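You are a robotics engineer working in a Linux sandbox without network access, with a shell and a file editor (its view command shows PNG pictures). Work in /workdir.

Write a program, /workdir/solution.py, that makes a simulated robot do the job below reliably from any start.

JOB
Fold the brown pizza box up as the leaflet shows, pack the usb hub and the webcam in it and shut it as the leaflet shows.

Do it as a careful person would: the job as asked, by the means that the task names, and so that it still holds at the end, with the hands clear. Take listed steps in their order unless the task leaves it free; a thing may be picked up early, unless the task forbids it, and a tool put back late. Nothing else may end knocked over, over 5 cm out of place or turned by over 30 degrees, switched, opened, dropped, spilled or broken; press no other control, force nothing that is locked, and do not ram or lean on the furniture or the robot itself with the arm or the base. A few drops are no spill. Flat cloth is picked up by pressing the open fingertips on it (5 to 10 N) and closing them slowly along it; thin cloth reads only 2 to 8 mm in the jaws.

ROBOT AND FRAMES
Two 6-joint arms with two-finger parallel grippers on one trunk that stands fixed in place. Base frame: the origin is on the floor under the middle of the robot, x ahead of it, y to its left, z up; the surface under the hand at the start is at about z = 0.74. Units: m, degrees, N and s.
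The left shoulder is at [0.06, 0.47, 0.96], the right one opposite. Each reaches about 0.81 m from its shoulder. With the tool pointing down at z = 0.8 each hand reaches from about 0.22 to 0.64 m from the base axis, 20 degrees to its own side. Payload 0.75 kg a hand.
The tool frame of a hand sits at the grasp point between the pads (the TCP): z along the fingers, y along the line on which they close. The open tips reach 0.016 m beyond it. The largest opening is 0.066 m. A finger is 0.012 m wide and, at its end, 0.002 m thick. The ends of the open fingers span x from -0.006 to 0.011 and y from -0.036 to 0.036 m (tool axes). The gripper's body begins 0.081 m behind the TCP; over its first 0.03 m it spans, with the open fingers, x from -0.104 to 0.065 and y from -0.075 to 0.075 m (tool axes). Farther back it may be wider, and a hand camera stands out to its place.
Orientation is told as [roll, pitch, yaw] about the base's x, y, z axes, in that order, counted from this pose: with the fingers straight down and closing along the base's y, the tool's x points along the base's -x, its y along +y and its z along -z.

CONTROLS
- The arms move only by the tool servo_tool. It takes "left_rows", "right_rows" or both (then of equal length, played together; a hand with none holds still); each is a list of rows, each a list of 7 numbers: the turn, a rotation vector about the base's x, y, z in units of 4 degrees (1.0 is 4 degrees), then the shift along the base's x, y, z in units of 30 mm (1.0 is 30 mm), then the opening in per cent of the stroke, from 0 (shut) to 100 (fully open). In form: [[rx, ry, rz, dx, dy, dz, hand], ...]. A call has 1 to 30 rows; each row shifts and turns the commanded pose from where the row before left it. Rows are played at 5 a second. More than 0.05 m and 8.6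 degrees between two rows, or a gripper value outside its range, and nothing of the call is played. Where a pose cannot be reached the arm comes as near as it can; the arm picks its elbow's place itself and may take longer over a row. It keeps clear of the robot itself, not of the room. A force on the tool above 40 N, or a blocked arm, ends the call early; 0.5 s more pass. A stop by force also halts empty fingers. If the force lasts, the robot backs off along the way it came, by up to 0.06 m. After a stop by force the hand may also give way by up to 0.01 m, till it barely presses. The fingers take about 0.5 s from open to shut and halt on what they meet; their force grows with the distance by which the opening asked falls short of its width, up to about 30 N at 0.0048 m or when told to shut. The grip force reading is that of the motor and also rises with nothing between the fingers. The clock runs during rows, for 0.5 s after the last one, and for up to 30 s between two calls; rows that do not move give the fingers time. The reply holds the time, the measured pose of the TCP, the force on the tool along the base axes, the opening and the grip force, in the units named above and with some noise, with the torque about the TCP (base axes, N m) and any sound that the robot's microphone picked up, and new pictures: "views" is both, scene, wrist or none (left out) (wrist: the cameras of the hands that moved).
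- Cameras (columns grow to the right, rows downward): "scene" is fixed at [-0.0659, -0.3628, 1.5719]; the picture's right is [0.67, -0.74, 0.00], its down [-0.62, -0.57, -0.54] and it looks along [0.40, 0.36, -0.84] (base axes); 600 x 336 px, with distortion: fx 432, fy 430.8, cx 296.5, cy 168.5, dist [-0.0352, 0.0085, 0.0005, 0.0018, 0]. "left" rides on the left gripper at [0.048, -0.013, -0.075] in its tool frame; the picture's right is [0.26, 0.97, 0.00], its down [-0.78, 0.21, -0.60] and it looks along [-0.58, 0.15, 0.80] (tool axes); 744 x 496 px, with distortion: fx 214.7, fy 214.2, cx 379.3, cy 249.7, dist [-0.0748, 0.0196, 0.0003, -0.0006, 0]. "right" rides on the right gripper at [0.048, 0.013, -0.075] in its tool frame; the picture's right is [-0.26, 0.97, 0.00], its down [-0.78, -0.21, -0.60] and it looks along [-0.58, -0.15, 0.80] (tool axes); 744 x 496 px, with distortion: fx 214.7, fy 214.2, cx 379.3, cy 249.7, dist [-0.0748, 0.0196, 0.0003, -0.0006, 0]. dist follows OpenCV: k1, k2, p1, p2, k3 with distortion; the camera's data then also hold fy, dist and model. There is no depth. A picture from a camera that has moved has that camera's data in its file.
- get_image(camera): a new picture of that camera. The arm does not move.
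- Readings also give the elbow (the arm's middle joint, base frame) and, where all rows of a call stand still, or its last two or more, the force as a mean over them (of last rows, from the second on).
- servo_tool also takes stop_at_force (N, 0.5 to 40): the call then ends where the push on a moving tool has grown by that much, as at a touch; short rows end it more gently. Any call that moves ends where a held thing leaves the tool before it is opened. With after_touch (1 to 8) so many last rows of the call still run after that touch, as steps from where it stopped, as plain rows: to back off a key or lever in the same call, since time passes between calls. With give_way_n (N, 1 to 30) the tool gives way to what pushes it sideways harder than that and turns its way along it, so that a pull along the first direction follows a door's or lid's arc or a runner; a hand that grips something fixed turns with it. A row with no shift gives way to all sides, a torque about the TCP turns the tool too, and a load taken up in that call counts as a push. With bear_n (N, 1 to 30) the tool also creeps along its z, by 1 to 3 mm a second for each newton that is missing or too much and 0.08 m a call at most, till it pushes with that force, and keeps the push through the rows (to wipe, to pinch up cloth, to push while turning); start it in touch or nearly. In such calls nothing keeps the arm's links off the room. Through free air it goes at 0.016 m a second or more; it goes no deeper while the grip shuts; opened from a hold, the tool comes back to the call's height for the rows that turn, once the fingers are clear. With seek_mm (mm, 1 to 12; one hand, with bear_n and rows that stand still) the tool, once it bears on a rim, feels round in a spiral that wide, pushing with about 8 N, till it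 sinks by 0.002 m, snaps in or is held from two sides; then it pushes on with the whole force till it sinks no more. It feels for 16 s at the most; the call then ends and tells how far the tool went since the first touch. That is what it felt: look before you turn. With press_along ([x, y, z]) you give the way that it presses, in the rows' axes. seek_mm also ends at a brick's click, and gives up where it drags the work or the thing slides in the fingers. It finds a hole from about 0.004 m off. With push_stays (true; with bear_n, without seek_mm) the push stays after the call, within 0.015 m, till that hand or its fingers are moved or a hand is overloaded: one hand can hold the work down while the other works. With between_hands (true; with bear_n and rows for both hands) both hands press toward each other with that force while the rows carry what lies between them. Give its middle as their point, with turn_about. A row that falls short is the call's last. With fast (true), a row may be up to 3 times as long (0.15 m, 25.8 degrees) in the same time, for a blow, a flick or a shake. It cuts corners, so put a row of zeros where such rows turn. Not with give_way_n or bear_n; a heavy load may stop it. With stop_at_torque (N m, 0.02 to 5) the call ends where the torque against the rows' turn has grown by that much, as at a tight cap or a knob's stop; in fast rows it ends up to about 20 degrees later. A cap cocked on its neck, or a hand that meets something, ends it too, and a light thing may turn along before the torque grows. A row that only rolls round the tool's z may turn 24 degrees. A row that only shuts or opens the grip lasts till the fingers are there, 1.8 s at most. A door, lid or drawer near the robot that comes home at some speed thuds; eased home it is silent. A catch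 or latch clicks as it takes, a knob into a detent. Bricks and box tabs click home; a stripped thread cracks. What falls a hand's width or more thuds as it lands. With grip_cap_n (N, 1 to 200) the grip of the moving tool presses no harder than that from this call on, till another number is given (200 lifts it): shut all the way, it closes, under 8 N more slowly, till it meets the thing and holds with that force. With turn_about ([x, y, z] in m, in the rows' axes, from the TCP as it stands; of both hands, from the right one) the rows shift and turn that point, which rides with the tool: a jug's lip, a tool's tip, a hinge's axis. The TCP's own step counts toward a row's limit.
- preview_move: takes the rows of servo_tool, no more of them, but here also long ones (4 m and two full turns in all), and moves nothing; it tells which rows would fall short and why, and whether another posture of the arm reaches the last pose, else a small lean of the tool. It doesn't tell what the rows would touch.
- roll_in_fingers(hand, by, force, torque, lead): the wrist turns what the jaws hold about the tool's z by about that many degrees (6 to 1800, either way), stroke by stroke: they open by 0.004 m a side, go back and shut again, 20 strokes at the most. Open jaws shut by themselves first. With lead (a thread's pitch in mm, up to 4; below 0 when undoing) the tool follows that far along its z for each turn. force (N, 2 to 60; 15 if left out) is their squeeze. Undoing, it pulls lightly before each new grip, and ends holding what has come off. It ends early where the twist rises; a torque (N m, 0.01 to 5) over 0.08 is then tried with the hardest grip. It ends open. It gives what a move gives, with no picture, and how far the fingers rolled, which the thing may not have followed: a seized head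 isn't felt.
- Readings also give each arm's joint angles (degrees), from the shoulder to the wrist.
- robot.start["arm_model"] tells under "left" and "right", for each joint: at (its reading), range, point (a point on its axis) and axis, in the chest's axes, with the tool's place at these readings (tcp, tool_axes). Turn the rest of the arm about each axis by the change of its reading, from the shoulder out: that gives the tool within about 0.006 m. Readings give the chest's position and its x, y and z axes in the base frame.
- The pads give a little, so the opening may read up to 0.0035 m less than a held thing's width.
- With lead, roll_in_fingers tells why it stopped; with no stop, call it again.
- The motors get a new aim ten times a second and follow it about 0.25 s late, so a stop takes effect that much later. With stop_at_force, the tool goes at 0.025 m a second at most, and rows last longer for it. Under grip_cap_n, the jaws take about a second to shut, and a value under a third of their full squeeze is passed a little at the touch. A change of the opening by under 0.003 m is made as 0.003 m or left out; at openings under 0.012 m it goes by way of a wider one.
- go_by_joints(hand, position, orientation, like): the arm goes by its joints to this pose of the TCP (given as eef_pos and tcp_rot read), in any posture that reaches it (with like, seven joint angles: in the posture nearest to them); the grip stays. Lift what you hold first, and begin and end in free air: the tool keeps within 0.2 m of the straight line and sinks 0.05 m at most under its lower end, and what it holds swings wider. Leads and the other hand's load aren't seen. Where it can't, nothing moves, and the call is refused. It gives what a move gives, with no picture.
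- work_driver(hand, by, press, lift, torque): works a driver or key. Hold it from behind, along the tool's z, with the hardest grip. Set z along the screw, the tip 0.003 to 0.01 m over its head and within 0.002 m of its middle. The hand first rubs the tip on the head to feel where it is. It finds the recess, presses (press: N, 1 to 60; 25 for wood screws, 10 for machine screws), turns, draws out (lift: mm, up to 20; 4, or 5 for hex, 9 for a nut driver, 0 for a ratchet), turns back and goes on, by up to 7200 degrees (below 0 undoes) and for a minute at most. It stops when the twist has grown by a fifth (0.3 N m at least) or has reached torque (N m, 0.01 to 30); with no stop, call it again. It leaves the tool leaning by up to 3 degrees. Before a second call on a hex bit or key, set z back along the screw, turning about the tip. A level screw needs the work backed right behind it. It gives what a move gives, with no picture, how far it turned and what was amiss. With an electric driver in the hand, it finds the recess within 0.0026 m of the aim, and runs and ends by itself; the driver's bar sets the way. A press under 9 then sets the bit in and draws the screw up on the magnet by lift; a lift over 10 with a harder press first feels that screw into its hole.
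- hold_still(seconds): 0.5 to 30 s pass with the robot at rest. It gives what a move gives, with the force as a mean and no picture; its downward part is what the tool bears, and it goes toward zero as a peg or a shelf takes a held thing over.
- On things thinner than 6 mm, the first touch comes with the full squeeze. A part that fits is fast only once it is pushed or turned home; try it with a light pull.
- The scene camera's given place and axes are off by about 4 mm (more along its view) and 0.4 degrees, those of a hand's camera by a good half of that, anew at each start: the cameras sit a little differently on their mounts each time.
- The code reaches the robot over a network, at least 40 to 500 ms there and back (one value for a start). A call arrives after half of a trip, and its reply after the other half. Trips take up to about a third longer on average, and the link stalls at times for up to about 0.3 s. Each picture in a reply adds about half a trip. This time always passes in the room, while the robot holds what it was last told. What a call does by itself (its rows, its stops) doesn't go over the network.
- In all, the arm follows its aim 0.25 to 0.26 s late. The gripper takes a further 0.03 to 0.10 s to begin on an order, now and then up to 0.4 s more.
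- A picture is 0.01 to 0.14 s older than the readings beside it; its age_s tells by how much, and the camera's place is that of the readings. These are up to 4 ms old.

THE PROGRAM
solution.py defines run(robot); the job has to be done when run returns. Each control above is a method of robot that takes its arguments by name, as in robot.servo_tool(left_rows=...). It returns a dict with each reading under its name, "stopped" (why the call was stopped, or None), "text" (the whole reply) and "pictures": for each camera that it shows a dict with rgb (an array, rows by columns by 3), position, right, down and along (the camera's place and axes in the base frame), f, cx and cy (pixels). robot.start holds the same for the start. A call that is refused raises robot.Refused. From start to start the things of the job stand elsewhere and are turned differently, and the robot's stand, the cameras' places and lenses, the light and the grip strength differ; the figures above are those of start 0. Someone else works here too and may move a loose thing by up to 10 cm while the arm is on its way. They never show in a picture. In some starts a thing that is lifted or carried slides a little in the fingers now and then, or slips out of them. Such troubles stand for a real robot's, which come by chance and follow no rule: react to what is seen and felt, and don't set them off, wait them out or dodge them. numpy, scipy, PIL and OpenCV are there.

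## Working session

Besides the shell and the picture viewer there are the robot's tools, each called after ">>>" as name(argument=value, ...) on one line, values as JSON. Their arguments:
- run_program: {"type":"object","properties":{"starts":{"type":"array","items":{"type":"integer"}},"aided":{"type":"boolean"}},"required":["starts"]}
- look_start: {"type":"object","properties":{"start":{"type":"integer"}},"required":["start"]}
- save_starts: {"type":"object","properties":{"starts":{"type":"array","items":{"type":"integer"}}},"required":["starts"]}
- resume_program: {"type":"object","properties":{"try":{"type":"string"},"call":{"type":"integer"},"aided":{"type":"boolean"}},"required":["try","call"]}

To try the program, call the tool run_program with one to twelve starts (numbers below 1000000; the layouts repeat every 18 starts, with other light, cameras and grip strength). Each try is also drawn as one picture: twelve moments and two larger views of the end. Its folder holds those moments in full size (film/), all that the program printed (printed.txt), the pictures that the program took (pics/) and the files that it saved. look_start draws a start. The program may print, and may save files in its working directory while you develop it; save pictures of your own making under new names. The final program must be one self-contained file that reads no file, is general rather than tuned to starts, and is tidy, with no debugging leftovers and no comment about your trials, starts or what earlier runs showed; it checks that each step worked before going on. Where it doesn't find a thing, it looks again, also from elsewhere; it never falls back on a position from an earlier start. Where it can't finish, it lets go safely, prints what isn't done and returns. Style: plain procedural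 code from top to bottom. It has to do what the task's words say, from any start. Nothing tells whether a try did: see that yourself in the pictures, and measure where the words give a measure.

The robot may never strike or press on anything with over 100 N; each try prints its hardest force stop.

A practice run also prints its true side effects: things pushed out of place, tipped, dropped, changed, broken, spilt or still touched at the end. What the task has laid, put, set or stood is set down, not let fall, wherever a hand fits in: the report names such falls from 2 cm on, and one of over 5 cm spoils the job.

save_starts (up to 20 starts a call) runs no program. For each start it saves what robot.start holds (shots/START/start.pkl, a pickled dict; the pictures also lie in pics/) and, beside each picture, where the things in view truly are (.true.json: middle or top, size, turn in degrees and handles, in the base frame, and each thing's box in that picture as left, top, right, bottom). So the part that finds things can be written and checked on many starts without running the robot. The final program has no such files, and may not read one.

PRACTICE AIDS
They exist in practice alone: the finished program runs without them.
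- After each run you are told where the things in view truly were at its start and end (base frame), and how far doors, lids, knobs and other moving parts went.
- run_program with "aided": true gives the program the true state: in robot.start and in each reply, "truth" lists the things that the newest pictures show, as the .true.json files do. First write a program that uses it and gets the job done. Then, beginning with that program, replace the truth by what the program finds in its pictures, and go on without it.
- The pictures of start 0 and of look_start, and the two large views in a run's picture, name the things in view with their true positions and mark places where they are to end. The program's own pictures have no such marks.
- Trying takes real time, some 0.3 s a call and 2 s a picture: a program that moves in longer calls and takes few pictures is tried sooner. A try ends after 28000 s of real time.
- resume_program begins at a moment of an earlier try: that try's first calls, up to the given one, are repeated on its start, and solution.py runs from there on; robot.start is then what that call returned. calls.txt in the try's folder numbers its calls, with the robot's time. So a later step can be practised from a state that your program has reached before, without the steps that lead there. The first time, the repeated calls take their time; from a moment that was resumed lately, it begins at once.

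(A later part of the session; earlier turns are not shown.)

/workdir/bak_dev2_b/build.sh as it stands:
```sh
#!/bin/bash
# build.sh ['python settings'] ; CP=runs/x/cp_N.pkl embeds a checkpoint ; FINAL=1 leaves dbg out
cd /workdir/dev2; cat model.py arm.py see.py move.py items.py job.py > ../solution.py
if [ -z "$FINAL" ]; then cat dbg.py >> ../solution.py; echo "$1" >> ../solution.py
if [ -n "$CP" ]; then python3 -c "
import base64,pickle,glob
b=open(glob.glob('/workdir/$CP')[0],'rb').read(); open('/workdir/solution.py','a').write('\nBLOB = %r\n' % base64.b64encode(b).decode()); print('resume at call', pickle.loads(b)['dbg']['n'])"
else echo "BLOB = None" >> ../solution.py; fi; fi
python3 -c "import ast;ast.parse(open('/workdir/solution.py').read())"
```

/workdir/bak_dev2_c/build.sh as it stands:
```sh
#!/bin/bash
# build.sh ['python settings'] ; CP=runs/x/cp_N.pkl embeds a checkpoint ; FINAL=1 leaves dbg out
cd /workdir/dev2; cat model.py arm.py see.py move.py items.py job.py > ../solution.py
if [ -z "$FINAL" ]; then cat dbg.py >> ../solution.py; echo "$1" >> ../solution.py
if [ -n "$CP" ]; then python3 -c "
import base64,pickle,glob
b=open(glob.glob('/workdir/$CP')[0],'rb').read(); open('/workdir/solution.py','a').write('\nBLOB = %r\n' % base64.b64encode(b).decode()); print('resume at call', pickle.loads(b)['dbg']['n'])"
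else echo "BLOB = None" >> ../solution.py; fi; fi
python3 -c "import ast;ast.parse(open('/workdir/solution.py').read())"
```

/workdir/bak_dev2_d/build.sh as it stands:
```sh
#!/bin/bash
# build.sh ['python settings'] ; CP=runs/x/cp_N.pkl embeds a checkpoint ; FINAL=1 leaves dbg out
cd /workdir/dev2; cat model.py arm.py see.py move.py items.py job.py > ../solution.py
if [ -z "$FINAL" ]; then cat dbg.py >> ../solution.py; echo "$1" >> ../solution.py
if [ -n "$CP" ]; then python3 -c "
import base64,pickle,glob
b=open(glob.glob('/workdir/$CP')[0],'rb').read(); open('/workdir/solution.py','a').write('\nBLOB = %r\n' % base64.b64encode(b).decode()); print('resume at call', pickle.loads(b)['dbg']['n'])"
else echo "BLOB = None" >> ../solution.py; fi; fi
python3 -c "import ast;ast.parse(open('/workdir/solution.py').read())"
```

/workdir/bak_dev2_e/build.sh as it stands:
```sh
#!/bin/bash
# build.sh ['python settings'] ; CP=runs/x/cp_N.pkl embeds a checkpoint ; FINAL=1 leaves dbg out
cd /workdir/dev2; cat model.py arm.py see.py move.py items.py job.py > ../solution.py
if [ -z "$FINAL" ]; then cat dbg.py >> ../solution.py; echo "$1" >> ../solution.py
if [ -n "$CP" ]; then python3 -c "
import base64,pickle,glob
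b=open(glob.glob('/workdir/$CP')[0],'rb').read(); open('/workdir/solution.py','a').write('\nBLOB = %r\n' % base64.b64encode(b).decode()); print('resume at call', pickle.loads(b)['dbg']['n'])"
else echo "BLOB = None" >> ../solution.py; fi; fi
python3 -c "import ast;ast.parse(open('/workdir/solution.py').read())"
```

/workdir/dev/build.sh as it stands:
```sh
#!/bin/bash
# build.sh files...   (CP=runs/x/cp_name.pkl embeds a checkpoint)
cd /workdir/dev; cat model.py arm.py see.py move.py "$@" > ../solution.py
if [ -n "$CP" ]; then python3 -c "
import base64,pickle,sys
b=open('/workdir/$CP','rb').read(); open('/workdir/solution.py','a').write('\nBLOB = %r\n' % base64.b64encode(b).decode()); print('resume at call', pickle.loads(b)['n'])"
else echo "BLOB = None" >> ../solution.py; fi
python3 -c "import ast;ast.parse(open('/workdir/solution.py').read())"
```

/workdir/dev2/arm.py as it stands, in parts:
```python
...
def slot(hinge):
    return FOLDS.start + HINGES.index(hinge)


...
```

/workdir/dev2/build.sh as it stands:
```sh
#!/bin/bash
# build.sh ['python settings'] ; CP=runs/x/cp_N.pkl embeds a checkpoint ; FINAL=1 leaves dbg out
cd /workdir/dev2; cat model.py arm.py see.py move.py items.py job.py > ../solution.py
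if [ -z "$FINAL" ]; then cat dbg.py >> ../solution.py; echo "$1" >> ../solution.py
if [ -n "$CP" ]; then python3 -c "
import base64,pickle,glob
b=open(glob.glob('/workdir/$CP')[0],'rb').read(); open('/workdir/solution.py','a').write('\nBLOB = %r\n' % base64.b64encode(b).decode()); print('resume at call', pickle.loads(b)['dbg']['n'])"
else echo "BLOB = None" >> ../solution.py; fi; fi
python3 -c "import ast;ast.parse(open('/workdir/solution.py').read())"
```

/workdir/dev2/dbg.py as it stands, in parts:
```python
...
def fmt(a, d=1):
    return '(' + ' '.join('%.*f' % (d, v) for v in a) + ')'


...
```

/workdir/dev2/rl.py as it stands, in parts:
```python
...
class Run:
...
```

```bash
cd /workdir/runs/084_start111; ls pics | grep png | tr '\n' ' '; echo; cat pics/$(ls pics | grep json | sed -n 50p) | head -c 900; echo; cut -c1-200 calls.txt | sed -n 76,122p | tr '\n' ';'; python3 /tmp/r8.py 085 083
```

```text
000_left.png 000_right.png 000_scene.png 003_left.png 004_right.png 005_scene.png 006_right.png 007_right.png 008_right.png 010_right.png 011_right.png 012_right.png 014_right.png 018_right.png 022_right.png 023_right.png 025_right.png 026_right.png 027_right.png 029_right.png 033_right.png 037_right.png 039_left.png 041_left.png 042_left.png 046_right.png 048_right.png 052_left.png 060_left.png 062_left.png 074_left.png 077_right.png 078_right.png 079_right.png 080_right.png 084_left.png 091_left.png 093_left.png 102_left.png 106_left.png 107_left.png 108_left.png 110_right.png 114_right.png 116_right.png 121_right.png 123_right.png 130_right.png 135_right.png 152_right.png 153_right.png 154_left.png 155_scene.png 156_left.png 158_left.png 173_right.png 174_right.png 175_left.png 176_scene.png 178_left.png 179_left.png 181_left.png 195_right.png 196_right.png 197_left.png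 198_scene.png 199_left.png 216_right.png 218_right.png 225_left.png 226_right.png 227_scene.png 228_left.png 229_left.png 230_left.png 247_right.png 255_left.png 256_right.png 257_scene.png 258_left.png 259_left.png 280_right.png 282_right.png 289_left.png 290_right.png 291_scene.png 292_left.png 293_left.png 294_left.png 313_right.png 314_right.png 
{"position": [0.3082, 0.0257, 0.9161], "right": [0.2885, 0.9573, -0.0182], "down": [0.7953, -0.229, 0.5613], "along": [0.5332, -0.1764, -0.8274], "f": 214.7, "cx": 379.3, "cy": 249.7, "fy": 214.2, "dist": [-0.0748, 0.0196, 0.0003, -0.0006, 0], "model": "radial", "age_s": 0.029}
76 220.4 s servo_tool;77 226.2 s servo_tool;78 230.5 s servo_tool;79 234.7 s servo_tool;80 237.4 s servo_tool;81 240.1 s servo_tool;82 241.7 s servo_tool;83 243.3 s servo_tool;84 251.4 s servo_tool;85 252.6 s servo_tool;86 259.2 s servo_tool;87 264.6 s servo_tool;88 270.4 s servo_tool;89 274.2 s servo_tool;90 275.4 s servo_tool;91 282.0 s servo_tool;92 285.1 s servo_tool;93 288.8 s servo_tool;94 290.5 s servo_tool;95 292.3 s servo_tool;96 293.9 s servo_tool;97 299.9 s servo_tool;98 302.8 s servo_tool;99 306.3 s servo_tool;100 308.8 s servo_tool;101 310.2 s servo_tool;102 316.2 s servo_tool;103 319.9 s servo_tool;104 325.8 s servo_tool;105 327.2 s servo_tool;106 334.5 s servo_tool;107 336.3 s servo_tool;108 338.0 s servo_tool;109 339.8 s servo_tool;110 341.4 s servo_tool;111 343.0 s servo_tool;112 344.8 s servo_tool;113 346.4 s servo_tool;114 348.0 s servo_tool;115 349.9 s servo_tool;116 351.5 s servo_tool;117 353.6 s servo_tool;118 356.3 s servo_tool;119 357.6 s servo_tool;120 357.8 s get_image;121 357.9 s get_image;122 379.3 s servo_tool;101  | r s84,85 e85,88 f43,1,7 (-1 -1) (-3 -5) (2 1) w8.2(-75 17) click@6 ->80,99
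103  | l s87,87 e88,89 f42,1,8 (-5 -5) (-3 -5) (4 2) w17.4(-69 17) click@5 ->81,98
105  | r s85,87 e87,87 f43,1,8 (-5 -8) (-3 -5) (2 -1) w8.2(-76 15) click@6 ->81,98
107  | r s85,85 e88,90 f44,1,7 (-2 -1) (-2 -4) (1 1) w8.1(-77 17) click@3 ->80,99
91  | l s84,86 e88,88 f42,1,8 (-3 -1) (-2 -1) (1 3) w16.0(-74 17) click@5 ->80,99
92  | r s87,87 e86,87 f43,1,8 (-4 -4) (-1 -2) (3 3) w17.9(-72 17) click@3 ->80,99
93  | l s83,87 e86,87 f40,1,6 (-5 -5) (-2 -3) (2 2) w8.1(-77 16) click@3 ->80,99
95  | r s87,87 e85,88 f43,1,8 (-5 -6) (-4 -3) (2 2) w8.1(-76 16) click@2 ->80,99
99  | r s85,87 e88,85 f42,1,11 (-3 -5) (-5 -1) (2 3) w8.2(-75 19) click@4 ->80,99
111  | l s86,89 e85,87 f41,3,3 (-5 -7) (-3 -6) (2 -2) w20.8(-72 13) click@4 ->80,99
```

```bash
cd /workdir/runs/084_start111/pics; python3 -c "
from PIL import Image
names=['130_right','135_right','152_right','153_right','174_right','155_scene']
W,H=620,413
im=Image.new('RGB',(W*2,H*3))
for i,n in enumerate(names):
    a=Image.open(n+'.png').convert('RGB')
    if 'scene' in n: a=a.crop((180,100,440,273))
    im.paste(a.resize((W,H),Image.LANCZOS),((i%2)*W,(i//2)*H))
im.save('/workdir/my/a.png')"
```

```text
(no output)
```

View /workdir/my/a.png

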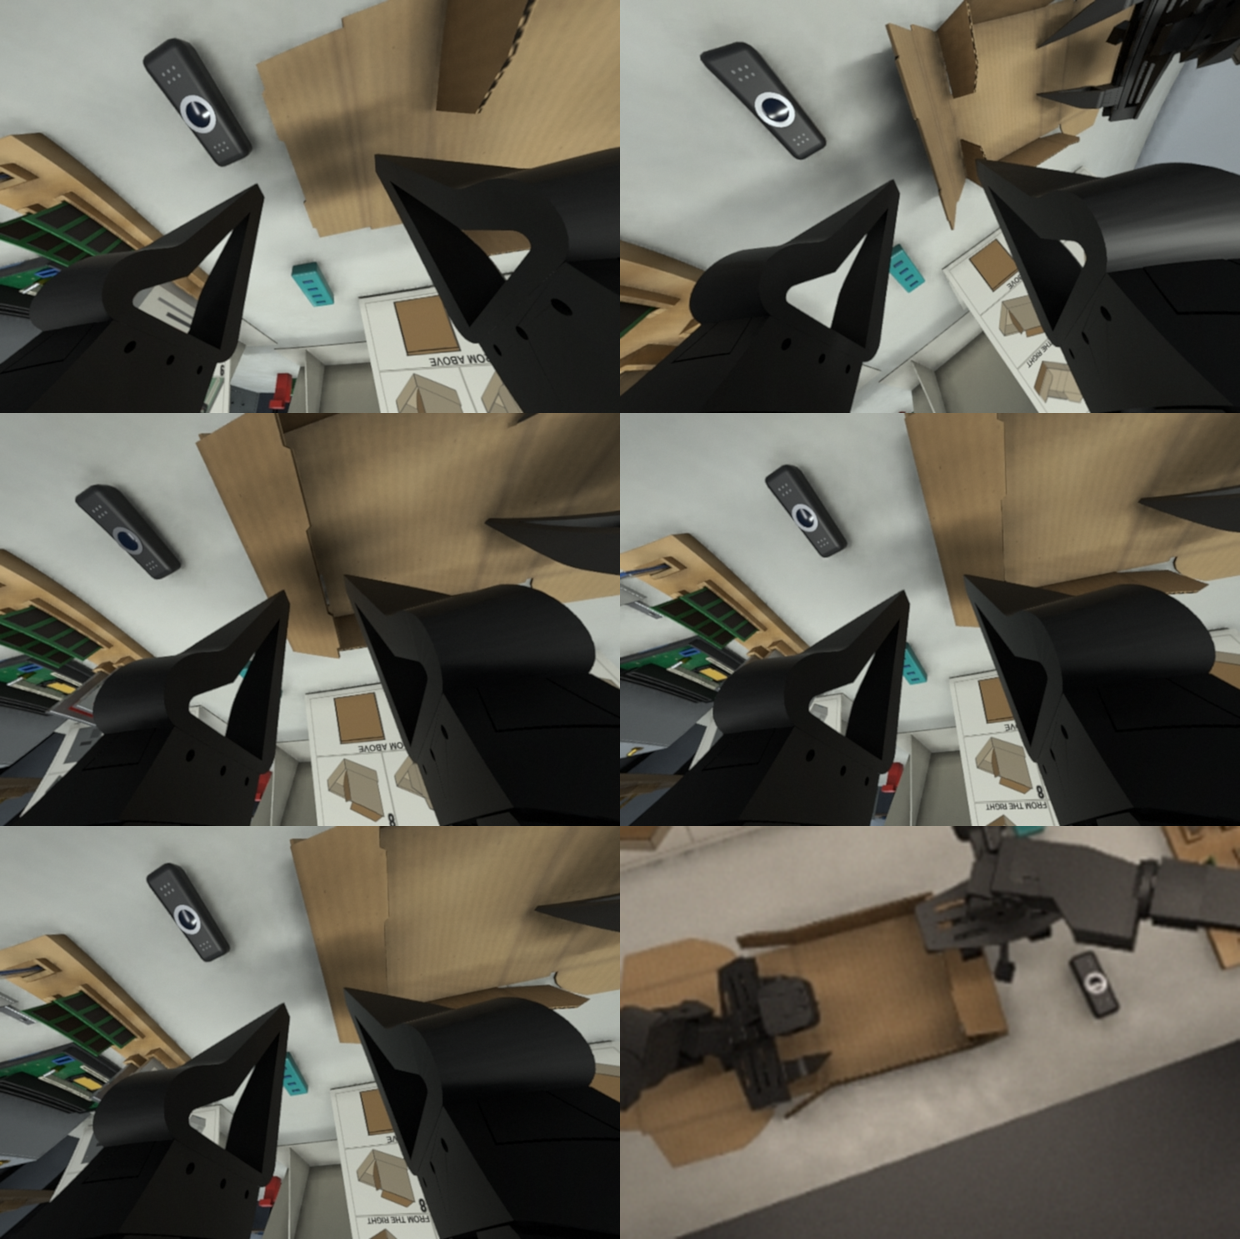

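```bash
cd /workdir; cat > probe.py <<'EOF'
def run(robot):
    s = robot.start
    print({k: s[k] for k in s if k.startswith('right_') and 'joint' not in k and 'elbow' not in k}, s.get('stopped'))
    seen = {}
    for cam in ('scene', 'right', 'left'):
        t = robot.get_image(camera=cam)['truth']
        for thing in (t['things'] if isinstance(t, dict) else t):
            if thing['name'].startswith('brown'):
                seen[thing['name'][16:]] = thing.get('now', (thing['centre'] if 'centre' in thing else None, thing.get('yaw')))
    print(seen)
EOF
cp probe.py solution.py
```

```text
(no output)
```

>>> resume_program(try="084_start111", call=106, aided=true)

```text
start 111: the program ran to its end; ended at 335 s after 3 calls; force stops 0; side effects: kit is still touched; kit inner is still touched; picture: runs/086_start111/film.png
truly, at the start (base frame, m): brown pizza box middle [0.389, 0.125, 0.741], turned -10.0 degrees; usb hub middle [0.444, -0.16, 0.748], turned 149.0 degrees; brown pizza box inside top [0.39, 0.126, 0.743], turned -10.0 degrees; webcam middle [0.245, -0.113, 0.749], turned 78.0 degrees; brown pizza box back wall middle [0.409, 0.23, 0.741], turned to -0.0 degrees (shut 90.0, open 0.0); brown pizza box left side middle [0.284, 0.144, 0.741], turned to -0.0 degrees (shut 90.0, open 0.0); brown pizza box right side middle [0.495, 0.105, 0.741], turned to -0.0 degrees (shut 90.0, open 0.0); brown pizza box left back ear middle [0.303, 0.249, 0.741], turned to 0.0 degrees (shut 90.0, open 0.0); brown pizza box front wall middle [0.37, 0.019, 0.741], turned to -0.0 degrees (shut 90.0, open 0.0); brown pizza box right back ear middle [0.514, 0.211, 0.741], turned to 0.0 degrees (shut 90.0, open 0.0); brown pizza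 box wall top middle [0.365, -0.009, 0.741], turned to -0.0 degrees (shut 90.0, open 0.0); brown pizza box left front ear middle [0.265, 0.038, 0.741], turned to -0.0 degrees (shut 90.0, open 0.0); brown pizza box right front ear middle [0.475, 0.0, 0.741], turned to -0.0 degrees (shut 90.0, open 0.0); brown pizza box lid middle [0.427, 0.331, 0.741], turned to 0.0 degrees (shut 90.0, open 0.0); brown pizza box inner wall middle [0.36, -0.037, 0.741], turned to -0.0 degrees (shut 90.0, open 0.0); brown pizza box left lid wing middle [0.332, 0.351, 0.741], turned to 0.0 degrees (shut 90.0, open 0.0)
truly, at the end (base frame, m): brown pizza box middle [0.356, 0.098, 0.741], turned -2.0 degrees; usb hub middle [0.515, -0.132, 0.748], turned 180.0 degrees; brown pizza box inside top [0.356, 0.1, 0.743], turned -2.0 degrees; webcam middle [0.286, -0.134, 0.749], turned -176.0 degrees; brown pizza box wall top middle [0.353, 0.021, 0.795], turned to 51.4 degrees (shut 90.0, open 0.0); brown pizza box inner wall middle [0.354, 0.048, 0.792], turned to 47.3 degrees (shut 90.0, open 0.0); brown pizza box front wall middle [0.353, 0.017, 0.767], turned to 91.4 degrees (shut 90.0, open 0.0); brown pizza box back wall middle [0.361, 0.205, 0.741], turned to 0.2 degrees (shut 90.0, open 0.0); brown pizza box right front ear middle [0.408, 0.023, 0.77], turned to 101.0 degrees (shut 90.0, open 0.0); brown pizza box left front ear middle [0.298, 0.029, 0.77], turned to 102.6 degrees (shut 90.0, open 0.0); brown pizza box left back ear middle [0.267, 0.207, 0.766], turned to -20.0 degrees (shut 90.0, open 0.0); brown pizza box left side middle [0.272, 0.102, 0.767], turned to 84.6 degrees (shut 90.0, open 0.0); brown pizza box right back ear middle [0.45, 0.2, 0.766], turned to -11.0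 degrees (shut 90.0, open 0.0); brown pizza box right side middle [0.44, 0.094, 0.767], turned to 84.3 degrees (shut 90.0, open 0.0); brown pizza box lid middle [0.365, 0.307, 0.742], turned to -0.2 degrees (shut 90.0, open 0.0); brown pizza box left lid wing middle [0.269, 0.315, 0.742], turned to 0.2 degrees (shut 90.0, open 0.0)
truly, parts that move: brown pizza box back wall turns from 90 (shut) to 0 (open) degrees: -0 at the start, -0.1 to 0.3 on the way, 0.2 at the end; brown pizza box left side turns from 90 (shut) to 0 (open) degrees: -0 at the start, -0 to 149.7 on the way, 84.6 at the end; brown pizza box right side turns from 90 (shut) to 0 (open) degrees: -0 at the start, -0 to 145.5 on the way, 84.3 at the end; brown pizza box left back ear turns from 90 (shut) to 0 (open) degrees: 0 at the start, -40.5 to 0.3 on the way, -20 at the end; brown pizza box front wall turns from 90 (shut) to 0 (open) degrees: -0 at the start, -0.3 to 91.4 on the way, 91.4 at the end; brown pizza box right back ear turns from 90 (shut) to 0 (open) degrees: 0 at the start, -25.8 to 0.3 on the way, -11 at the end; brown pizza box wall top turns from 90 (shut) to 0 (open) degrees: -0 at the start, -0.1 to 51.4 on the way, 51.4 at the end; brown pizza box left front ear turns from 90 (shut) to 0 (open) degrees: -0 at the start, -40.6 to 161.2 on the way, 102.6 at the end
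{'right_eef_pos': [0.3572, 0.0183, 0.8004], 'right_tcp_rot': [24.9, 1.4, -3.1], 'right_contact_force': [-6.1, -11.0, 13.8], 'right_moment': [0.53, -0.06, 0.01], 'right_gripper_width': 0.0515, 'right_gripper_force': 0.0} None
{'': ([0.356, 0.098, 0.741], -2.0), 'inside': (None, -2.0), 'wall top': 51.4, 'inner wall': 47.1, 'front wall': 91.4, 'back wall': 0.2, 'right front ear': 101.0, 'left front ear': 102.7, 'left back ear': -20.0, 'left side': 84.5, 'right back ear': -11.0, 'right side': 84.2, 'lid': -0.2, 'left lid wing': 0.2}
```

```bash
cd /workdir/dev2; cat rl.py | head -60; cat > /tmp/q1.py <<'EOF'
import sys; sys.path.insert(0,'/workdir/dev2')
from rl import *
R=Run(sys.argv[1])
for e in R.log:
    if e['kind']=='look' and e['call']>=int(sys.argv[2]):
        t=e['truth']; print('L',e['n'],e['call'],e['where'][-25:],fmt(e['x'][:3]*(1000,1000,1)),'T',t.get('box'),{k:round(v) for k,v in t.items() if k in ('side+','side-','fear+','fear-','front','top','inner')})
    elif e['kind']=='move' and e['call']>=int(sys.argv[2]) and 'right' in e['hands']:
        r=e['reply']; print(e['call'],e['where'][-25:],r['right_eef_pos'],r['right_tcp_rot'],r['right_contact_force'],r['right_gripper_width'])
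EOF
python3 /tmp/q1.py 085_start111 98
```

```text
"""run-log access: from rl import *; R=Run('066_start3'); R.views(entry) restores the state and gives the views"""
import sys; sys.path.insert(0,'/workdir/dev2')
import lib; from lib import *
import zlib
from PIL import Image
class Run:
    def __init__(s,name):
        s.dir=sorted(glob.glob(f'/workdir/runs/{name}*'))[0]; d=pickle.load(open(s.dir+'/log.pkl','rb')); s.log=d['log']; s.d=d; s.crc=None; s.use()
    def use(s):
        rig.arms={h:read_chain(s.d['start'],h) for h in HANDS}; world.white=s.d['white']
    def file(s,v):
        if s.crc is None:
            c=s.dir+'/crc.pkl'
            if not os.path.exists(c): pickle.dump({zlib.crc32(np.ascontiguousarray(np.array(Image.open(f).convert('RGB'))).tobytes()):f for f in glob.glob(s.dir+'/pics/*.png')},open(c,'wb'))
            s.crc=pickle.load(open(c,'rb'))
        return s.crc[v['crc']]
    def views(s,e):
        s.use(); rig.reply=e['reply']
        world.x,world.cov=(e['before'][0].copy(),e['before'][1].copy()) if 'before' in e else (e['x'].copy(),np.diag(SPREAD**2))
        return [prepare(v['name'],dict(v,rgb=np.array(Image.open(s.file(v)).convert('RGB')))) for v in e['views']]
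    def look(s,n): return next(e for e in s.log if e['kind']=='look' and e['n']==n)
    def moves(s,a,b):
        s.use()
        for e in s.log:
            if not a<=e['call']<=b: continue
            if e['kind']=='move':
                rig.reply=e['reply']; world.x=e['x']; o='#%d %s %.0f'%(e['call'],e['where'][-20:],e['reply']['clock'])
                for h,v in e['hands'].items():
                    t,R=tip_now(h); ta,Ra=tip_at(h,v['aim']); B=yawed(world.x[2]).T
                    o+=' %s tip%s off%s rot%s F%s/%s w%.1f'%(h[0],fmt(B@(t-at(0,0,0))*1000,0),fmt(B@(t-ta)*1000,0),fmt(np.degrees(B@rotvec(R@Ra.T)),1),fmt(B@e['reply'][h+'_contact_force'],0),fmt(B@v['force'],0),opening(h))
                print(o,*[l[:40] for l in e['reply']['text'].split('\n') if 'heard' in l],(e['reply']['stopped'] or '')[:60])
            elif e['kind']=='look':
                t=e['truth']; print('   L%d %s %.2f/%d box%s%s'%(e['n'],''.join(v['name'][0] for v in e['views']),*e['result'],fmt(e['x'][:3]*(1000,1000,1),0),fmt(np.array(t['box'])[[0,1,3,4]]*(1000,1000,1,1),0) if 'box' in t else ''),
                    ' '.join('%s %.0f/%.0f'%(h,e['x'][slot(h)],t.get(h,np.nan)) for h in HINGES if h in e['args'] or abs(t.get(h,np.nan)-e['x'][slot(h)])>5))
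            else:
                t=e['truth'].get(e['name']); print('   item',e['name'],e['views'][0]['name'],None if e['spot'] is None else fmt(e['spot']*(1000,1000,1),0),t and fmt(np.array(t)*(1000,1000,1000,1,1),0),s.file(e['views'][0])[-13:])
def draw(view,colour=(0,255,0)):
    im=np.ascontiguousarray(view['rgb'][...,::-1]).copy(); im=np.clip(im*(190/world.white[view['name']][::-1]),0,255).astype(np.uint8)
    im[view['open']<.5]=im[view['open']<.5]//2+np.array([40,0,0],np.uint8)
    e=match_edges(true_camera(view),frames_now(),3)
    for uv,k,s in zip(e.uv,e.kind,e.sure): cv2.circle(im,tuple(int(round(a)) for a in uv),2 if k==0 else 1,(0,255,0) if s>.5 else (0,0,255),-1)
    return im
def show(ims,cols=2,w=640):
    ims=[cv2.resize(i,(w,w*2//3),interpolation=cv2.INTER_AREA) for i in ims]; ims+=[ims[0]*0]*(-len(ims)%cols)
    cv2.imwrite('/workdir/my/a.png',np.vstack([np.hstack(ims[i:i+cols]) for i in range(0,len(ims),cols)]))
if __name__=='__main__':
    R=Run(sys.argv[1])
    if sys.argv[2]=='L':
        ims=[]
        for n in sys.argv[3:]:
            e=R.look(int(n)); vs=R.views(e); world.x=e['x']; ims+=[draw(v) for v in vs]
        show(ims)
    else: R.moves(int(sys.argv[2]),int(sys.argv[3]))
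98 fold_front/start_fold/pry [0.3421, -0.0578, 0.7698] [-26.0, 3.3, -1.8] [3.9, 5.3, 17.0] 0.0515
99 fold_front/start_fold/pry [0.3445, -0.0719, 0.8059] [0.6, 3.0, -2.6] [0.7, 0.1, -5.1] 0.066
L 39 99 fold_front/start_fold (367.8 94.8 -2.0) T (0.358, 0.098, 0.741, -2.0, 0) {'inner': 0, 'top': 2, 'front': 0, 'side-': 89, 'fear-': 87, 'fear+': 85, 'side+': 86}
100 _front/raise_front/settle [0.3612, -0.1119, 0.8024] [31.8, 1.2, -2.9] [6.5, 5.3, -3.8] 0.0459
101 _front/raise_front/settle [0.3549, -0.0978, 0.7725] [31.2, 1.0, -3.0] [-4.8, -4.4, 3.2] 0.0459
102 fold_front/raise_front [0.3624, 0.0338, 0.8648] [30.4, 1.3, -2.5] [-6.5, -10.3, 0.8] 0.0462
103 fold_front/raise_front [0.3581, -0.0823, 0.8725] [31.1, 1.2, -2.6] [6.3, 7.2, -3.3] 0.0459
L 40 103 fold_front/raise_front (366.2 95.9 -1.6) T (0.358, 0.098, 0.741, -2.0, 0) {'inner': 3, 'side-': 89, 'top': 4, 'side+': 86, 'front': 44, 'fear+': 85, 'fear-': 87}
L 41 104 ont/tuck_front_ears/slide (374.3 86.9 -1.9) T (0.365, 0.089, 0.741, -2.0, 0) {'inner': 3, 'side-': 89, 'top': 3, 'side+': 86, 'front': 41, 'fear-': 87, 'fear+': 85}
106 fold_front/roll_front [0.3667, -0.1138, 0.8507] [36.6, 0.4, -3.0] [6.4, 3.9, -2.5] 0.0
107 fold_front/roll_front [0.365, 0.0097, 0.79] [24.7, 2.3, -2.2] [-5.2, -8.0, 6.9] 0.0512
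108 fold_front/roll_front [0.3607, 0.0164, 0.7753] [10.6, 2.6, -1.4] [-5.1, -7.8, 5.6] 0.044
109 fold_front/roll_front [0.3585, 0.0154, 0.7696] [1.5, 2.5, -0.7] [8.9, 15.6, 0.4] 0.0267
110 fold_front/seat_tabs [0.3582, 0.0126, 0.77] [2.0, 2.2, -0.8] [9.1, 14.3, 2.0] 0.0208
111 fold_front/seat_tabs [0.3582, 0.0112, 0.7701] [1.8, 2.4, -0.7] [2.8, 6.5, -2.5] 0.018
112 fold_front/seat_tabs [0.3586, 0.0065, 0.7698] [1.3, 2.3, -1.0] [-4.6, 7.5, 1.6] 0.0087
113 fold_front/seat_tabs [0.3584, 0.0063, 0.7689] [1.3, 2.3, -0.9] [-4.3, 8.0, 12.4] 0.0087
114 fold_front/seat_tabs [0.3583, 0.0059, 0.7688] [1.1, 2.5, -0.9] [1.0, 19.4, 4.0] 0.0087
115 ront/seat_tabs/leave_wall [0.3605, 0.0024, 0.8343] [0.1, 3.3, -0.5] [0.0, 1.0, -5.3] 0.0329
L 42 115 fold_front/seat_tabs (372.4 84.6 -1.9) T (0.365, 0.088, 0.741, -2.0, 0) {'top': 80, 'inner': 99, 'front': 90, 'fear-': 90, 'fear+': 90, 'side-': 90, 'side+': 90}
```

>>> resume_program(try="084_start111", call=105, aided=true)

```text
start 111: the program ran to its end; ended at 328 s after 3 calls; force stops 0; side effects: kit is still touched; picture: runs/087_start111/film.png
truly, at the start (base frame, m): brown pizza box middle [0.389, 0.125, 0.741], turned -10.0 degrees; usb hub middle [0.444, -0.16, 0.748], turned 149.0 degrees; brown pizza box inside top [0.39, 0.126, 0.743], turned -10.0 degrees; webcam middle [0.245, -0.113, 0.749], turned 78.0 degrees; brown pizza box back wall middle [0.409, 0.23, 0.741], turned to -0.0 degrees (shut 90.0, open 0.0); brown pizza box left side middle [0.284, 0.144, 0.741], turned to -0.0 degrees (shut 90.0, open 0.0); brown pizza box right side middle [0.495, 0.105, 0.741], turned to -0.0 degrees (shut 90.0, open 0.0); brown pizza box left back ear middle [0.303, 0.249, 0.741], turned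 to 0.0 degrees (shut 90.0, open 0.0); brown pizza box front wall middle [0.37, 0.019, 0.741], turned to -0.0 degrees (shut 90.0, open 0.0); brown pizza box right back ear middle [0.514, 0.211, 0.741], turned to 0.0 degrees (shut 90.0, open 0.0); brown pizza box wall top middle [0.365, -0.009, 0.741], turned to -0.0 degrees (shut 90.0, open 0.0); brown pizza box left front ear middle [0.265, 0.038, 0.741], turned to -0.0 degrees (shut 90.0, open 0.0); brown pizza box right front ear middle [0.475, 0.0, 0.741], turned to -0.0 degrees (shut 90.0, open 0.0); brown pizza box lid middle [0.427, 0.331, 0.741], turned to 0.0 degrees (shut 90.0, open 0.0); brown pizza box inner wall middle [0.36, -0.037, 0.741], turned to -0.0 degrees (shut 90.0, open 0.0); brown pizza box left lid wing middle [0.332, 0.351, 0.741], turned to 0.0 degrees (shut 90.0, open 0.0)
truly, at the end (base frame, m): brown pizza box middle [0.357, 0.097, 0.741], turned -3.0 degrees; usb hub middle [0.515, -0.132, 0.748], turned 180.0 degrees; brown pizza box inside top [0.357, 0.098, 0.743], turned -3.0 degrees; webcam middle [0.286, -0.134, 0.749], turned -176.0 degrees; brown pizza box back wall middle [0.361, 0.204, 0.741], turned to 0.1 degrees (shut 90.0, open 0.0); brown pizza box inner wall middle [0.35, -0.044, 0.799], turned to 8.0 degrees (shut 90.0, open 0.0); brown pizza box left back ear middle [0.268, 0.206, 0.766], turned to -20.0 degrees (shut 90.0, open 0.0); brown pizza box left side middle [0.273, 0.1, 0.767], turned to 84.3 degrees (shut 90.0, open 0.0); brown pizza box wall top middle [0.351, -0.026, 0.778], turned to 1.3 degrees (shut 90.0, open 0.0); brown pizza box right back ear middle [0.451, 0.199, 0.766], turned to -11.0 degrees (shut 90.0, open 0.0); brown pizza box right side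 middle [0.441, 0.093, 0.767], turned to 83.9 degrees (shut 90.0, open 0.0); brown pizza box front wall middle [0.352, -0.004, 0.758], turned to 41.3 degrees (shut 90.0, open 0.0); brown pizza box lid middle [0.366, 0.306, 0.742], turned to -0.1 degrees (shut 90.0, open 0.0); brown pizza box right front ear middle [0.408, 0.014, 0.77], turned to 86.3 degrees (shut 90.0, open 0.0); brown pizza box left front ear middle [0.298, 0.02, 0.77], turned to 88.6 degrees (shut 90.0, open 0.0); brown pizza box left lid wing middle [0.27, 0.313, 0.742], turned to 0.2 degrees (shut 90.0, open 0.0)
truly, parts that move: brown pizza box back wall turns from 90 (shut) to 0 (open) degrees: -0 at the start, -0.1 to 0.3 on the way, 0.1 at the end; brown pizza box left side turns from 90 (shut) to 0 (open) degrees: -0 at the start, -0 to 149.7 on the way, 84.3 at the end; brown pizza box right side turns from 90 (shut) to 0 (open) degrees: -0 at the start, -0 to 145.5 on the way, 83.9 at the end; brown pizza box left back ear turns from 90 (shut) to 0 (open) degrees: 0 at the start, -40.5 to 0.3 on the way, -20 at the end; brown pizza box front wall turns from 90 (shut) to 0 (open) degrees: -0 at the start, -0.3 to 86 on the way, 41.3 at the end; brown pizza box right back ear turns from 90 (shut) to 0 (open) degrees: 0 at the start, -25.8 to 0.3 on the way, -11 at the end; brown pizza box wall top turns from 90 (shut) to 0 (open) degrees: -0 at the start, -0.1 to 9.1 on the way, 1.3 at the end; brown pizza box left front ear turns from 90 (shut) to 0 (open) degrees: -0 at the start, -40.6 to 161.2 on the way, 88.6 at the end
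{'right_eef_pos': [0.3537, -0.1074, 0.8515], 'right_tcp_rot': [36.7, 0.8, -3.0], 'right_contact_force': [7.4, 6.4, -3.1], 'right_moment': [-0.03, 0.14, 0.18], 'right_gripper_width': 0.0, 'right_gripper_force': 16.6} None
{'': ([0.357, 0.097, 0.741], -3.0), 'inside': (None, -3.0), 'back wall': 0.1, 'inner wall': 8.0, 'left back ear': -20.0, 'left side': 84.3, 'wall top': 1.3, 'right back ear': -11.0, 'right side': 83.9, 'front wall': 41.3, 'lid': -0.1, 'right front ear': 86.3, 'left front ear': 88.6, 'left lid wing': 0.2}
```

```bash
cd /workdir/dev2; cat > /tmp/q2.py <<'EOF'
import sys; sys.path.insert(0,'/workdir/dev2')
from rl import *
import glob,os
for d in sorted(sum([glob.glob('/workdir/runs/%s_start*'%n) for n in sys.argv[1:]],[])):
    if not os.path.exists(d+'/log.pkl'): continue
    name=os.path.basename(d); R=Run(name); o=''; last={}
    for e in R.log:
        if e['kind']=='look':
            w=e['where'].split('/')[-1]
            if w in('overbend_side','tuck_ear','raise_front','seat_tabs','start_fold','hold_down','slide'):
                t=e['truth']; ch=''
                for h in ('side+','side-'):
                    if h in t and t[h]>70 and (abs(t[h]-last.get(h,0))>0.8 or h in e['args']):
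                        ch+=' %s%.1f/%.0f'%(h[-1],t[h],e['x'][slot(h)]); last[h]=t[h]
                if ch: o+=' |'+w[:4]+ch
            if w=='seat_tabs': break
    print(name[4:],o)
EOF
python3 /tmp/q2.py 085 083 082 081
```

```text
start77  |star +88.5/89 -83.0/83 |seat -88.8/83
start75 
start101  |over +87.9/88 |slid +86.8/87 |over -88.3/90 |slid +79.6/88 |tuck +75.8/79 |tuck +85.3/88 |tuck -85.0/86 |seat +89.1/88 -89.1/85
start103  |over +87.5/88 |over -88.5/89 |slid +86.0/88 |tuck +80.8/83 |tuck +87.1/89 |tuck -87.8/89 |rais -86.7/87 |seat +89.3/87 -89.9/87
start105  |over +87.9/89 |over -87.5/86 |tuck +85.4/87 |tuck -87.4/88 |seat +89.6/87 -89.3/88
start106 
start107  |over +89.0/88 |over -87.3/87 |tuck +85.8/88 |tuck +84.8/87 |tuck -85.2/86 |seat +89.7/87 -88.7/85
start91  |over +86.5/88 |over -87.8/87 |tuck +83.5/86 |tuck -86.3/87 |seat +88.7/84 -89.2/87
start92  |over +87.7/88 |over -86.6/86 |tuck +86.0/88 |tuck +87.8/90 |tuck -86.9/88 |seat +89.6/88 -88.7/87
start93  |over +86.2/88 |slid +85.3/87 |over -87.8/88 |slid +83.3/87 |tuck +77.0/79 |tuck +82.9/84 |tuck -87.4/88 |seat +88.7/83 -89.2/87
start95  |over +88.3/89 |over +87.4/89 -87.2/87 |tuck +82.4/84 |tuck +88.6/90 |tuck -87.0/88 |rais +87.1/89 |seat +88.8/89 -88.7/87
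start99  |over +88.0/90 |over -87.4/88 |tuck +85.3/87 |tuck -87.7/88 |rais -86.6/88 |seat +89.3/87 -89.3/88
start111  |over +86.0/87 |slid +85.0/87 |over -90.0/90 |tuck +86.2/88 |tuck -88.8/90 |seat +89.8/86 -90.3/89
```

>>> resume_program(try="084_start111", call=108, aided=true)

```text
start 111: the program ran to its end; ended at 338 s after 3 calls; force stops 0; side effects: kit is still touched; kit inner is still touched; picture: runs/088_start111/film.png
truly, at the start (base frame, m): brown pizza box middle [0.389, 0.125, 0.741], turned -10.0 degrees; usb hub middle [0.444, -0.16, 0.748], turned 149.0 degrees; brown pizza box inside top [0.39, 0.126, 0.743], turned -10.0 degrees; webcam middle [0.245, -0.113, 0.749], turned 78.0 degrees; brown pizza box back wall middle [0.409, 0.23, 0.741], turned to -0.0 degrees (shut 90.0, open 0.0); brown pizza box left side middle [0.284, 0.144, 0.741], turned to -0.0 degrees (shut 90.0, open 0.0); brown pizza box right side middle [0.495, 0.105, 0.741], turned to -0.0 degrees (shut 90.0, open 0.0); brown pizza box left back ear middle [0.303, 0.249, 0.741], turned to 0.0 degrees (shut 90.0, open 0.0); brown pizza box front wall middle [0.37, 0.019, 0.741], turned to -0.0 degrees (shut 90.0, open 0.0); brown pizza box right back ear middle [0.514, 0.211, 0.741], turned to 0.0 degrees (shut 90.0, open 0.0); brown pizza box wall top middle [0.365, -0.009, 0.741], turned to -0.0 degrees (shut 90.0, open 0.0); brown pizza box left front ear middle [0.265, 0.038, 0.741], turned to -0.0 degrees (shut 90.0, open 0.0); brown pizza box right front ear middle [0.475, 0.0, 0.741], turned to -0.0 degrees (shut 90.0, open 0.0); brown pizza box lid middle [0.427, 0.331, 0.741], turned to 0.0 degrees (shut 90.0, open 0.0); brown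 pizza box inner wall middle [0.36, -0.037, 0.741], turned to -0.0 degrees (shut 90.0, open 0.0); brown pizza box left lid wing middle [0.332, 0.351, 0.741], turned to 0.0 degrees (shut 90.0, open 0.0)
truly, at the end (base frame, m): brown pizza box middle [0.356, 0.098, 0.741], turned -3.0 degrees; usb hub middle [0.515, -0.132, 0.748], turned 180.0 degrees; brown pizza box inside top [0.356, 0.1, 0.743], turned -3.0 degrees; webcam middle [0.286, -0.134, 0.749], turned -176.0 degrees; brown pizza box inner wall middle [0.353, 0.031, 0.773], turned to 99.8 degrees (shut 90.0, open 0.0); brown pizza box front wall middle [0.352, 0.016, 0.767], turned to 88.7 degrees (shut 90.0, open 0.0); brown pizza box wall top middle [0.352, 0.018, 0.794], turned to 59.1 degrees (shut 90.0, open 0.0); brown pizza box back wall middle [0.361, 0.205, 0.742], turned to 0.2 degrees (shut 90.0, open 0.0); brown pizza box left back ear middle [0.268, 0.207, 0.766], turned to -20.0 degrees (shut 90.0, open 0.0); brown pizza box left side middle [0.273, 0.102, 0.767], turned to 87.0 degrees (shut 90.0, open 0.0); brown pizza box right back ear middle [0.449, 0.2, 0.767], turned to -11.0 degrees (shut 90.0, open 0.0); brown pizza box right side middle [0.438, 0.094, 0.767], turned to 87.0 degrees (shut 90.0, open 0.0); brown pizza box lid middle [0.365, 0.307, 0.742], turned to -0.2 degrees (shut 90.0, open 0.0); brown pizza box left lid wing middle [0.269, 0.315, 0.742], turned to 0.2 degrees (shut 90.0, open 0.0); brown pizza box right lid wing middle [0.462, 0.306, 0.742], turned to 0.2 degrees (shut 90.0, open 0.0); brown pizza box lid flap middle [0.37, 0.404, 0.742], turned to 0.0 degrees (shut 90.0, open 0.0)
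truly, parts that move: brown pizza box back wall turns from 90 (shut) to 0 (open) degrees: -0 at the start, -0 to 0.2 on the way, 0.2 at the end; brown pizza box left side turns from 90 (shut) to 0 (open) degrees: -0 at the start, -0 to 87 on the way, 87 at the end; brown pizza box right side turns from 90 (shut) to 0 (open) degrees: -0 at the start, -0 to 87 on the way, 87 at the end; brown pizza box left back ear turns from 90 (shut) to 0 (open) degrees: 0 at the start, -20 to 0 on the way, -20 at the end; brown pizza box front wall turns from 90 (shut) to 0 (open) degrees: -0 at the start, -0 to 91.4 on the way, 88.7 at the end; brown pizza box right back ear turns from 90 (shut) to 0 (open) degrees: 0 at the start, -11 to 0 on the way, -11 at the end; brown pizza box wall top turns from 90 (shut) to 0 (open) degrees: -0 at the start, -0 to 60.1 on the way, 59.1 at the end; brown pizza box left front ear turns from 90 (shut) to 0 (open) degrees: -0 at the start, -0 to 102.8 on the way, 89.4 at the end
{'right_eef_pos': [0.3501, 0.0213, 0.7741], 'right_tcp_rot': [1.4, 2.0, -2.4], 'right_contact_force': [6.0, 11.2, -0.4], 'right_moment': [0.01, 0.08, -0.07], 'right_gripper_width': 0.0267, 'right_gripper_force': 2.1} None
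{'': ([0.356, 0.098, 0.741], -3.0), 'inside': (None, -3.0), 'inner wall': 99.8, 'front wall': 88.7, 'wall top': 59.1, 'back wall': 0.2, 'left front ear': 89.4, 'right front ear': 89.4, 'left back ear': -20.0, 'left side': 87.0, 'right back ear': -11.0, 'right side': 87.0, 'lid': -0.2, 'left lid wing': 0.2, 'right lid wing': 0.2, 'lid flap': 0.0}
```

>>> resume_program(try="084_start111", call=113, aided=true)

```text
start 111: the program ran to its end; ended at 347 s after 3 calls; force stops 0; side effects: kit is still touched; kit inner is still touched; picture: runs/089_start111/film.png
truly, at the start (base frame, m): brown pizza box middle [0.389, 0.125, 0.741], turned -10.0 degrees; usb hub middle [0.444, -0.16, 0.748], turned 149.0 degrees; brown pizza box inside top [0.39, 0.126, 0.743], turned -10.0 degrees; webcam middle [0.245, -0.113, 0.749], turned 78.0 degrees; brown pizza box back wall middle [0.409, 0.23, 0.741], turned to -0.0 degrees (shut 90.0, open 0.0); brown pizza box left side middle [0.284, 0.144, 0.741], turned to -0.0 degrees (shut 90.0, open 0.0); brown pizza box right side middle [0.495, 0.105, 0.741], turned to -0.0 degrees (shut 90.0, open 0.0); brown pizza box left back ear middle [0.303, 0.249, 0.741], turned to 0.0 degrees (shut 90.0, open 0.0); brown pizza box front wall middle [0.37, 0.019, 0.741], turned to -0.0 degrees (shut 90.0, open 0.0); brown pizza box right back ear middle [0.514, 0.211, 0.741], turned to 0.0 degrees (shut 90.0, open 0.0); brown pizza box wall top middle [0.365, -0.009, 0.741], turned to -0.0 degrees (shut 90.0, open 0.0); brown pizza box left front ear middle [0.265, 0.038, 0.741], turned to -0.0 degrees (shut 90.0, open 0.0); brown pizza box right front ear middle [0.475, 0.0, 0.741], turned to -0.0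 degrees (shut 90.0, open 0.0); brown pizza box lid middle [0.427, 0.331, 0.741], turned to 0.0 degrees (shut 90.0, open 0.0); brown pizza box inner wall middle [0.36, -0.037, 0.741], turned to -0.0 degrees (shut 90.0, open 0.0); brown pizza box left lid wing middle [0.332, 0.351, 0.741], turned to 0.0 degrees (shut 90.0, open 0.0)
truly, at the end (base frame, m): brown pizza box middle [0.354, 0.091, 0.741], turned -2.0 degrees; usb hub middle [0.515, -0.132, 0.748], turned 180.0 degrees; brown pizza box inside top [0.354, 0.093, 0.743], turned -2.0 degrees; webcam middle [0.286, -0.134, 0.749], turned -176.0 degrees; brown pizza box front wall middle [0.351, 0.01, 0.767], turned to 90.5 degrees (shut 90.0, open 0.0); brown pizza box inner wall middle [0.351, 0.016, 0.771], turned to 120.4 degrees (shut 90.0, open 0.0); brown pizza box wall top middle [0.351, 0.014, 0.794], turned to 59.0 degrees (shut 90.0, open 0.0); brown pizza box back wall middle [0.359, 0.199, 0.742], turned to 0.1 degrees (shut 90.0, open 0.0); brown pizza box right front ear middle [0.404, 0.011, 0.768], turned to 90.0 degrees (shut 90.0, open 0.0); brown pizza box left front ear middle [0.298, 0.016, 0.768], turned to 90.0 degrees (shut 90.0, open 0.0); brown pizza box left back ear middle [0.267, 0.2, 0.767], turned to -20.0 degrees (shut 90.0, open 0.0); brown pizza box left side middle [0.272, 0.095, 0.767], turned to 88.1 degrees (shut 90.0, open 0.0); brown pizza box right side middle [0.436, 0.088, 0.767], turned to 88.1 degrees (shut 90.0, open 0.0); brown pizza box right back ear middle [0.446, 0.194, 0.767], turned to -11.0 degrees (shut 90.0, open 0.0); brown pizza box lid middle [0.363, 0.301, 0.742], turned to -0.1 degrees (shut 90.0, open 0.0); brown pizza box left lid wing middle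 [0.266, 0.308, 0.742], turned to 0.2 degrees (shut 90.0, open 0.0)
truly, parts that move: brown pizza box back wall turns from 90 (shut) to 0 (open) degrees: -0 at the start, -0 to 1.2 on the way, 0.1 at the end; brown pizza box left side turns from 90 (shut) to 0 (open) degrees: -0 at the start, -0 to 88.1 on the way, 88.1 at the end; brown pizza box right side turns from 90 (shut) to 0 (open) degrees: -0 at the start, -0 to 88.1 on the way, 88.1 at the end; brown pizza box left back ear turns from 90 (shut) to 0 (open) degrees: 0 at the start, -20 to 0 on the way, -20 at the end; brown pizza box front wall turns from 90 (shut) to 0 (open) degrees: -0 at the start, -0 to 91.4 on the way, 90.5 at the end; brown pizza box right back ear turns from 90 (shut) to 0 (open) degrees: 0 at the start, -11 to 0 on the way, -11 at the end; brown pizza box wall top turns from 90 (shut) to 0 (open) degrees: -0 at the start, -0 to 63.6 on the way, 59 at the end; brown pizza box left front ear turns from 90 (shut) to 0 (open) degrees: -0 at the start, -0 to 102.8 on the way, 90 at the end
{'right_eef_pos': [0.3575, 0.0078, 0.7701], 'right_tcp_rot': [0.8, 1.8, -2.7], 'right_contact_force': [0.2, 14.4, 0.1], 'right_mean force': [1.58, 16.06, 0.14], 'right_moment': [0.43, -0.11, -0.03], 'right_gripper_width': 0.0105, 'right_gripper_force': 6.1} None
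{'': ([0.354, 0.092, 0.741], -2.0), 'inside': (None, -2.0), 'front wall': 90.5, 'inner wall': 120.4, 'wall top': 59.0, 'back wall': 0.1, 'right front ear': 90.0, 'left front ear': 90.0, 'left back ear': -20.0, 'left side': 88.1, 'right side': 88.1, 'right back ear': -11.0, 'lid': -0.1, 'left lid wing': 0.2}
```

```bash
cd /workdir/dev2; ./build.sh 'GUARD=0; STOP_AT_TROUBLE=False; LAST_STEP=3
_ob = overbend_side
def overbend_side(side, most, seconds): _ob(side, most-5, seconds); doubt(slot(side),1,max(fold(side),83) if fold(side)>75 else fold(side))'
```

```text
(no output)
```

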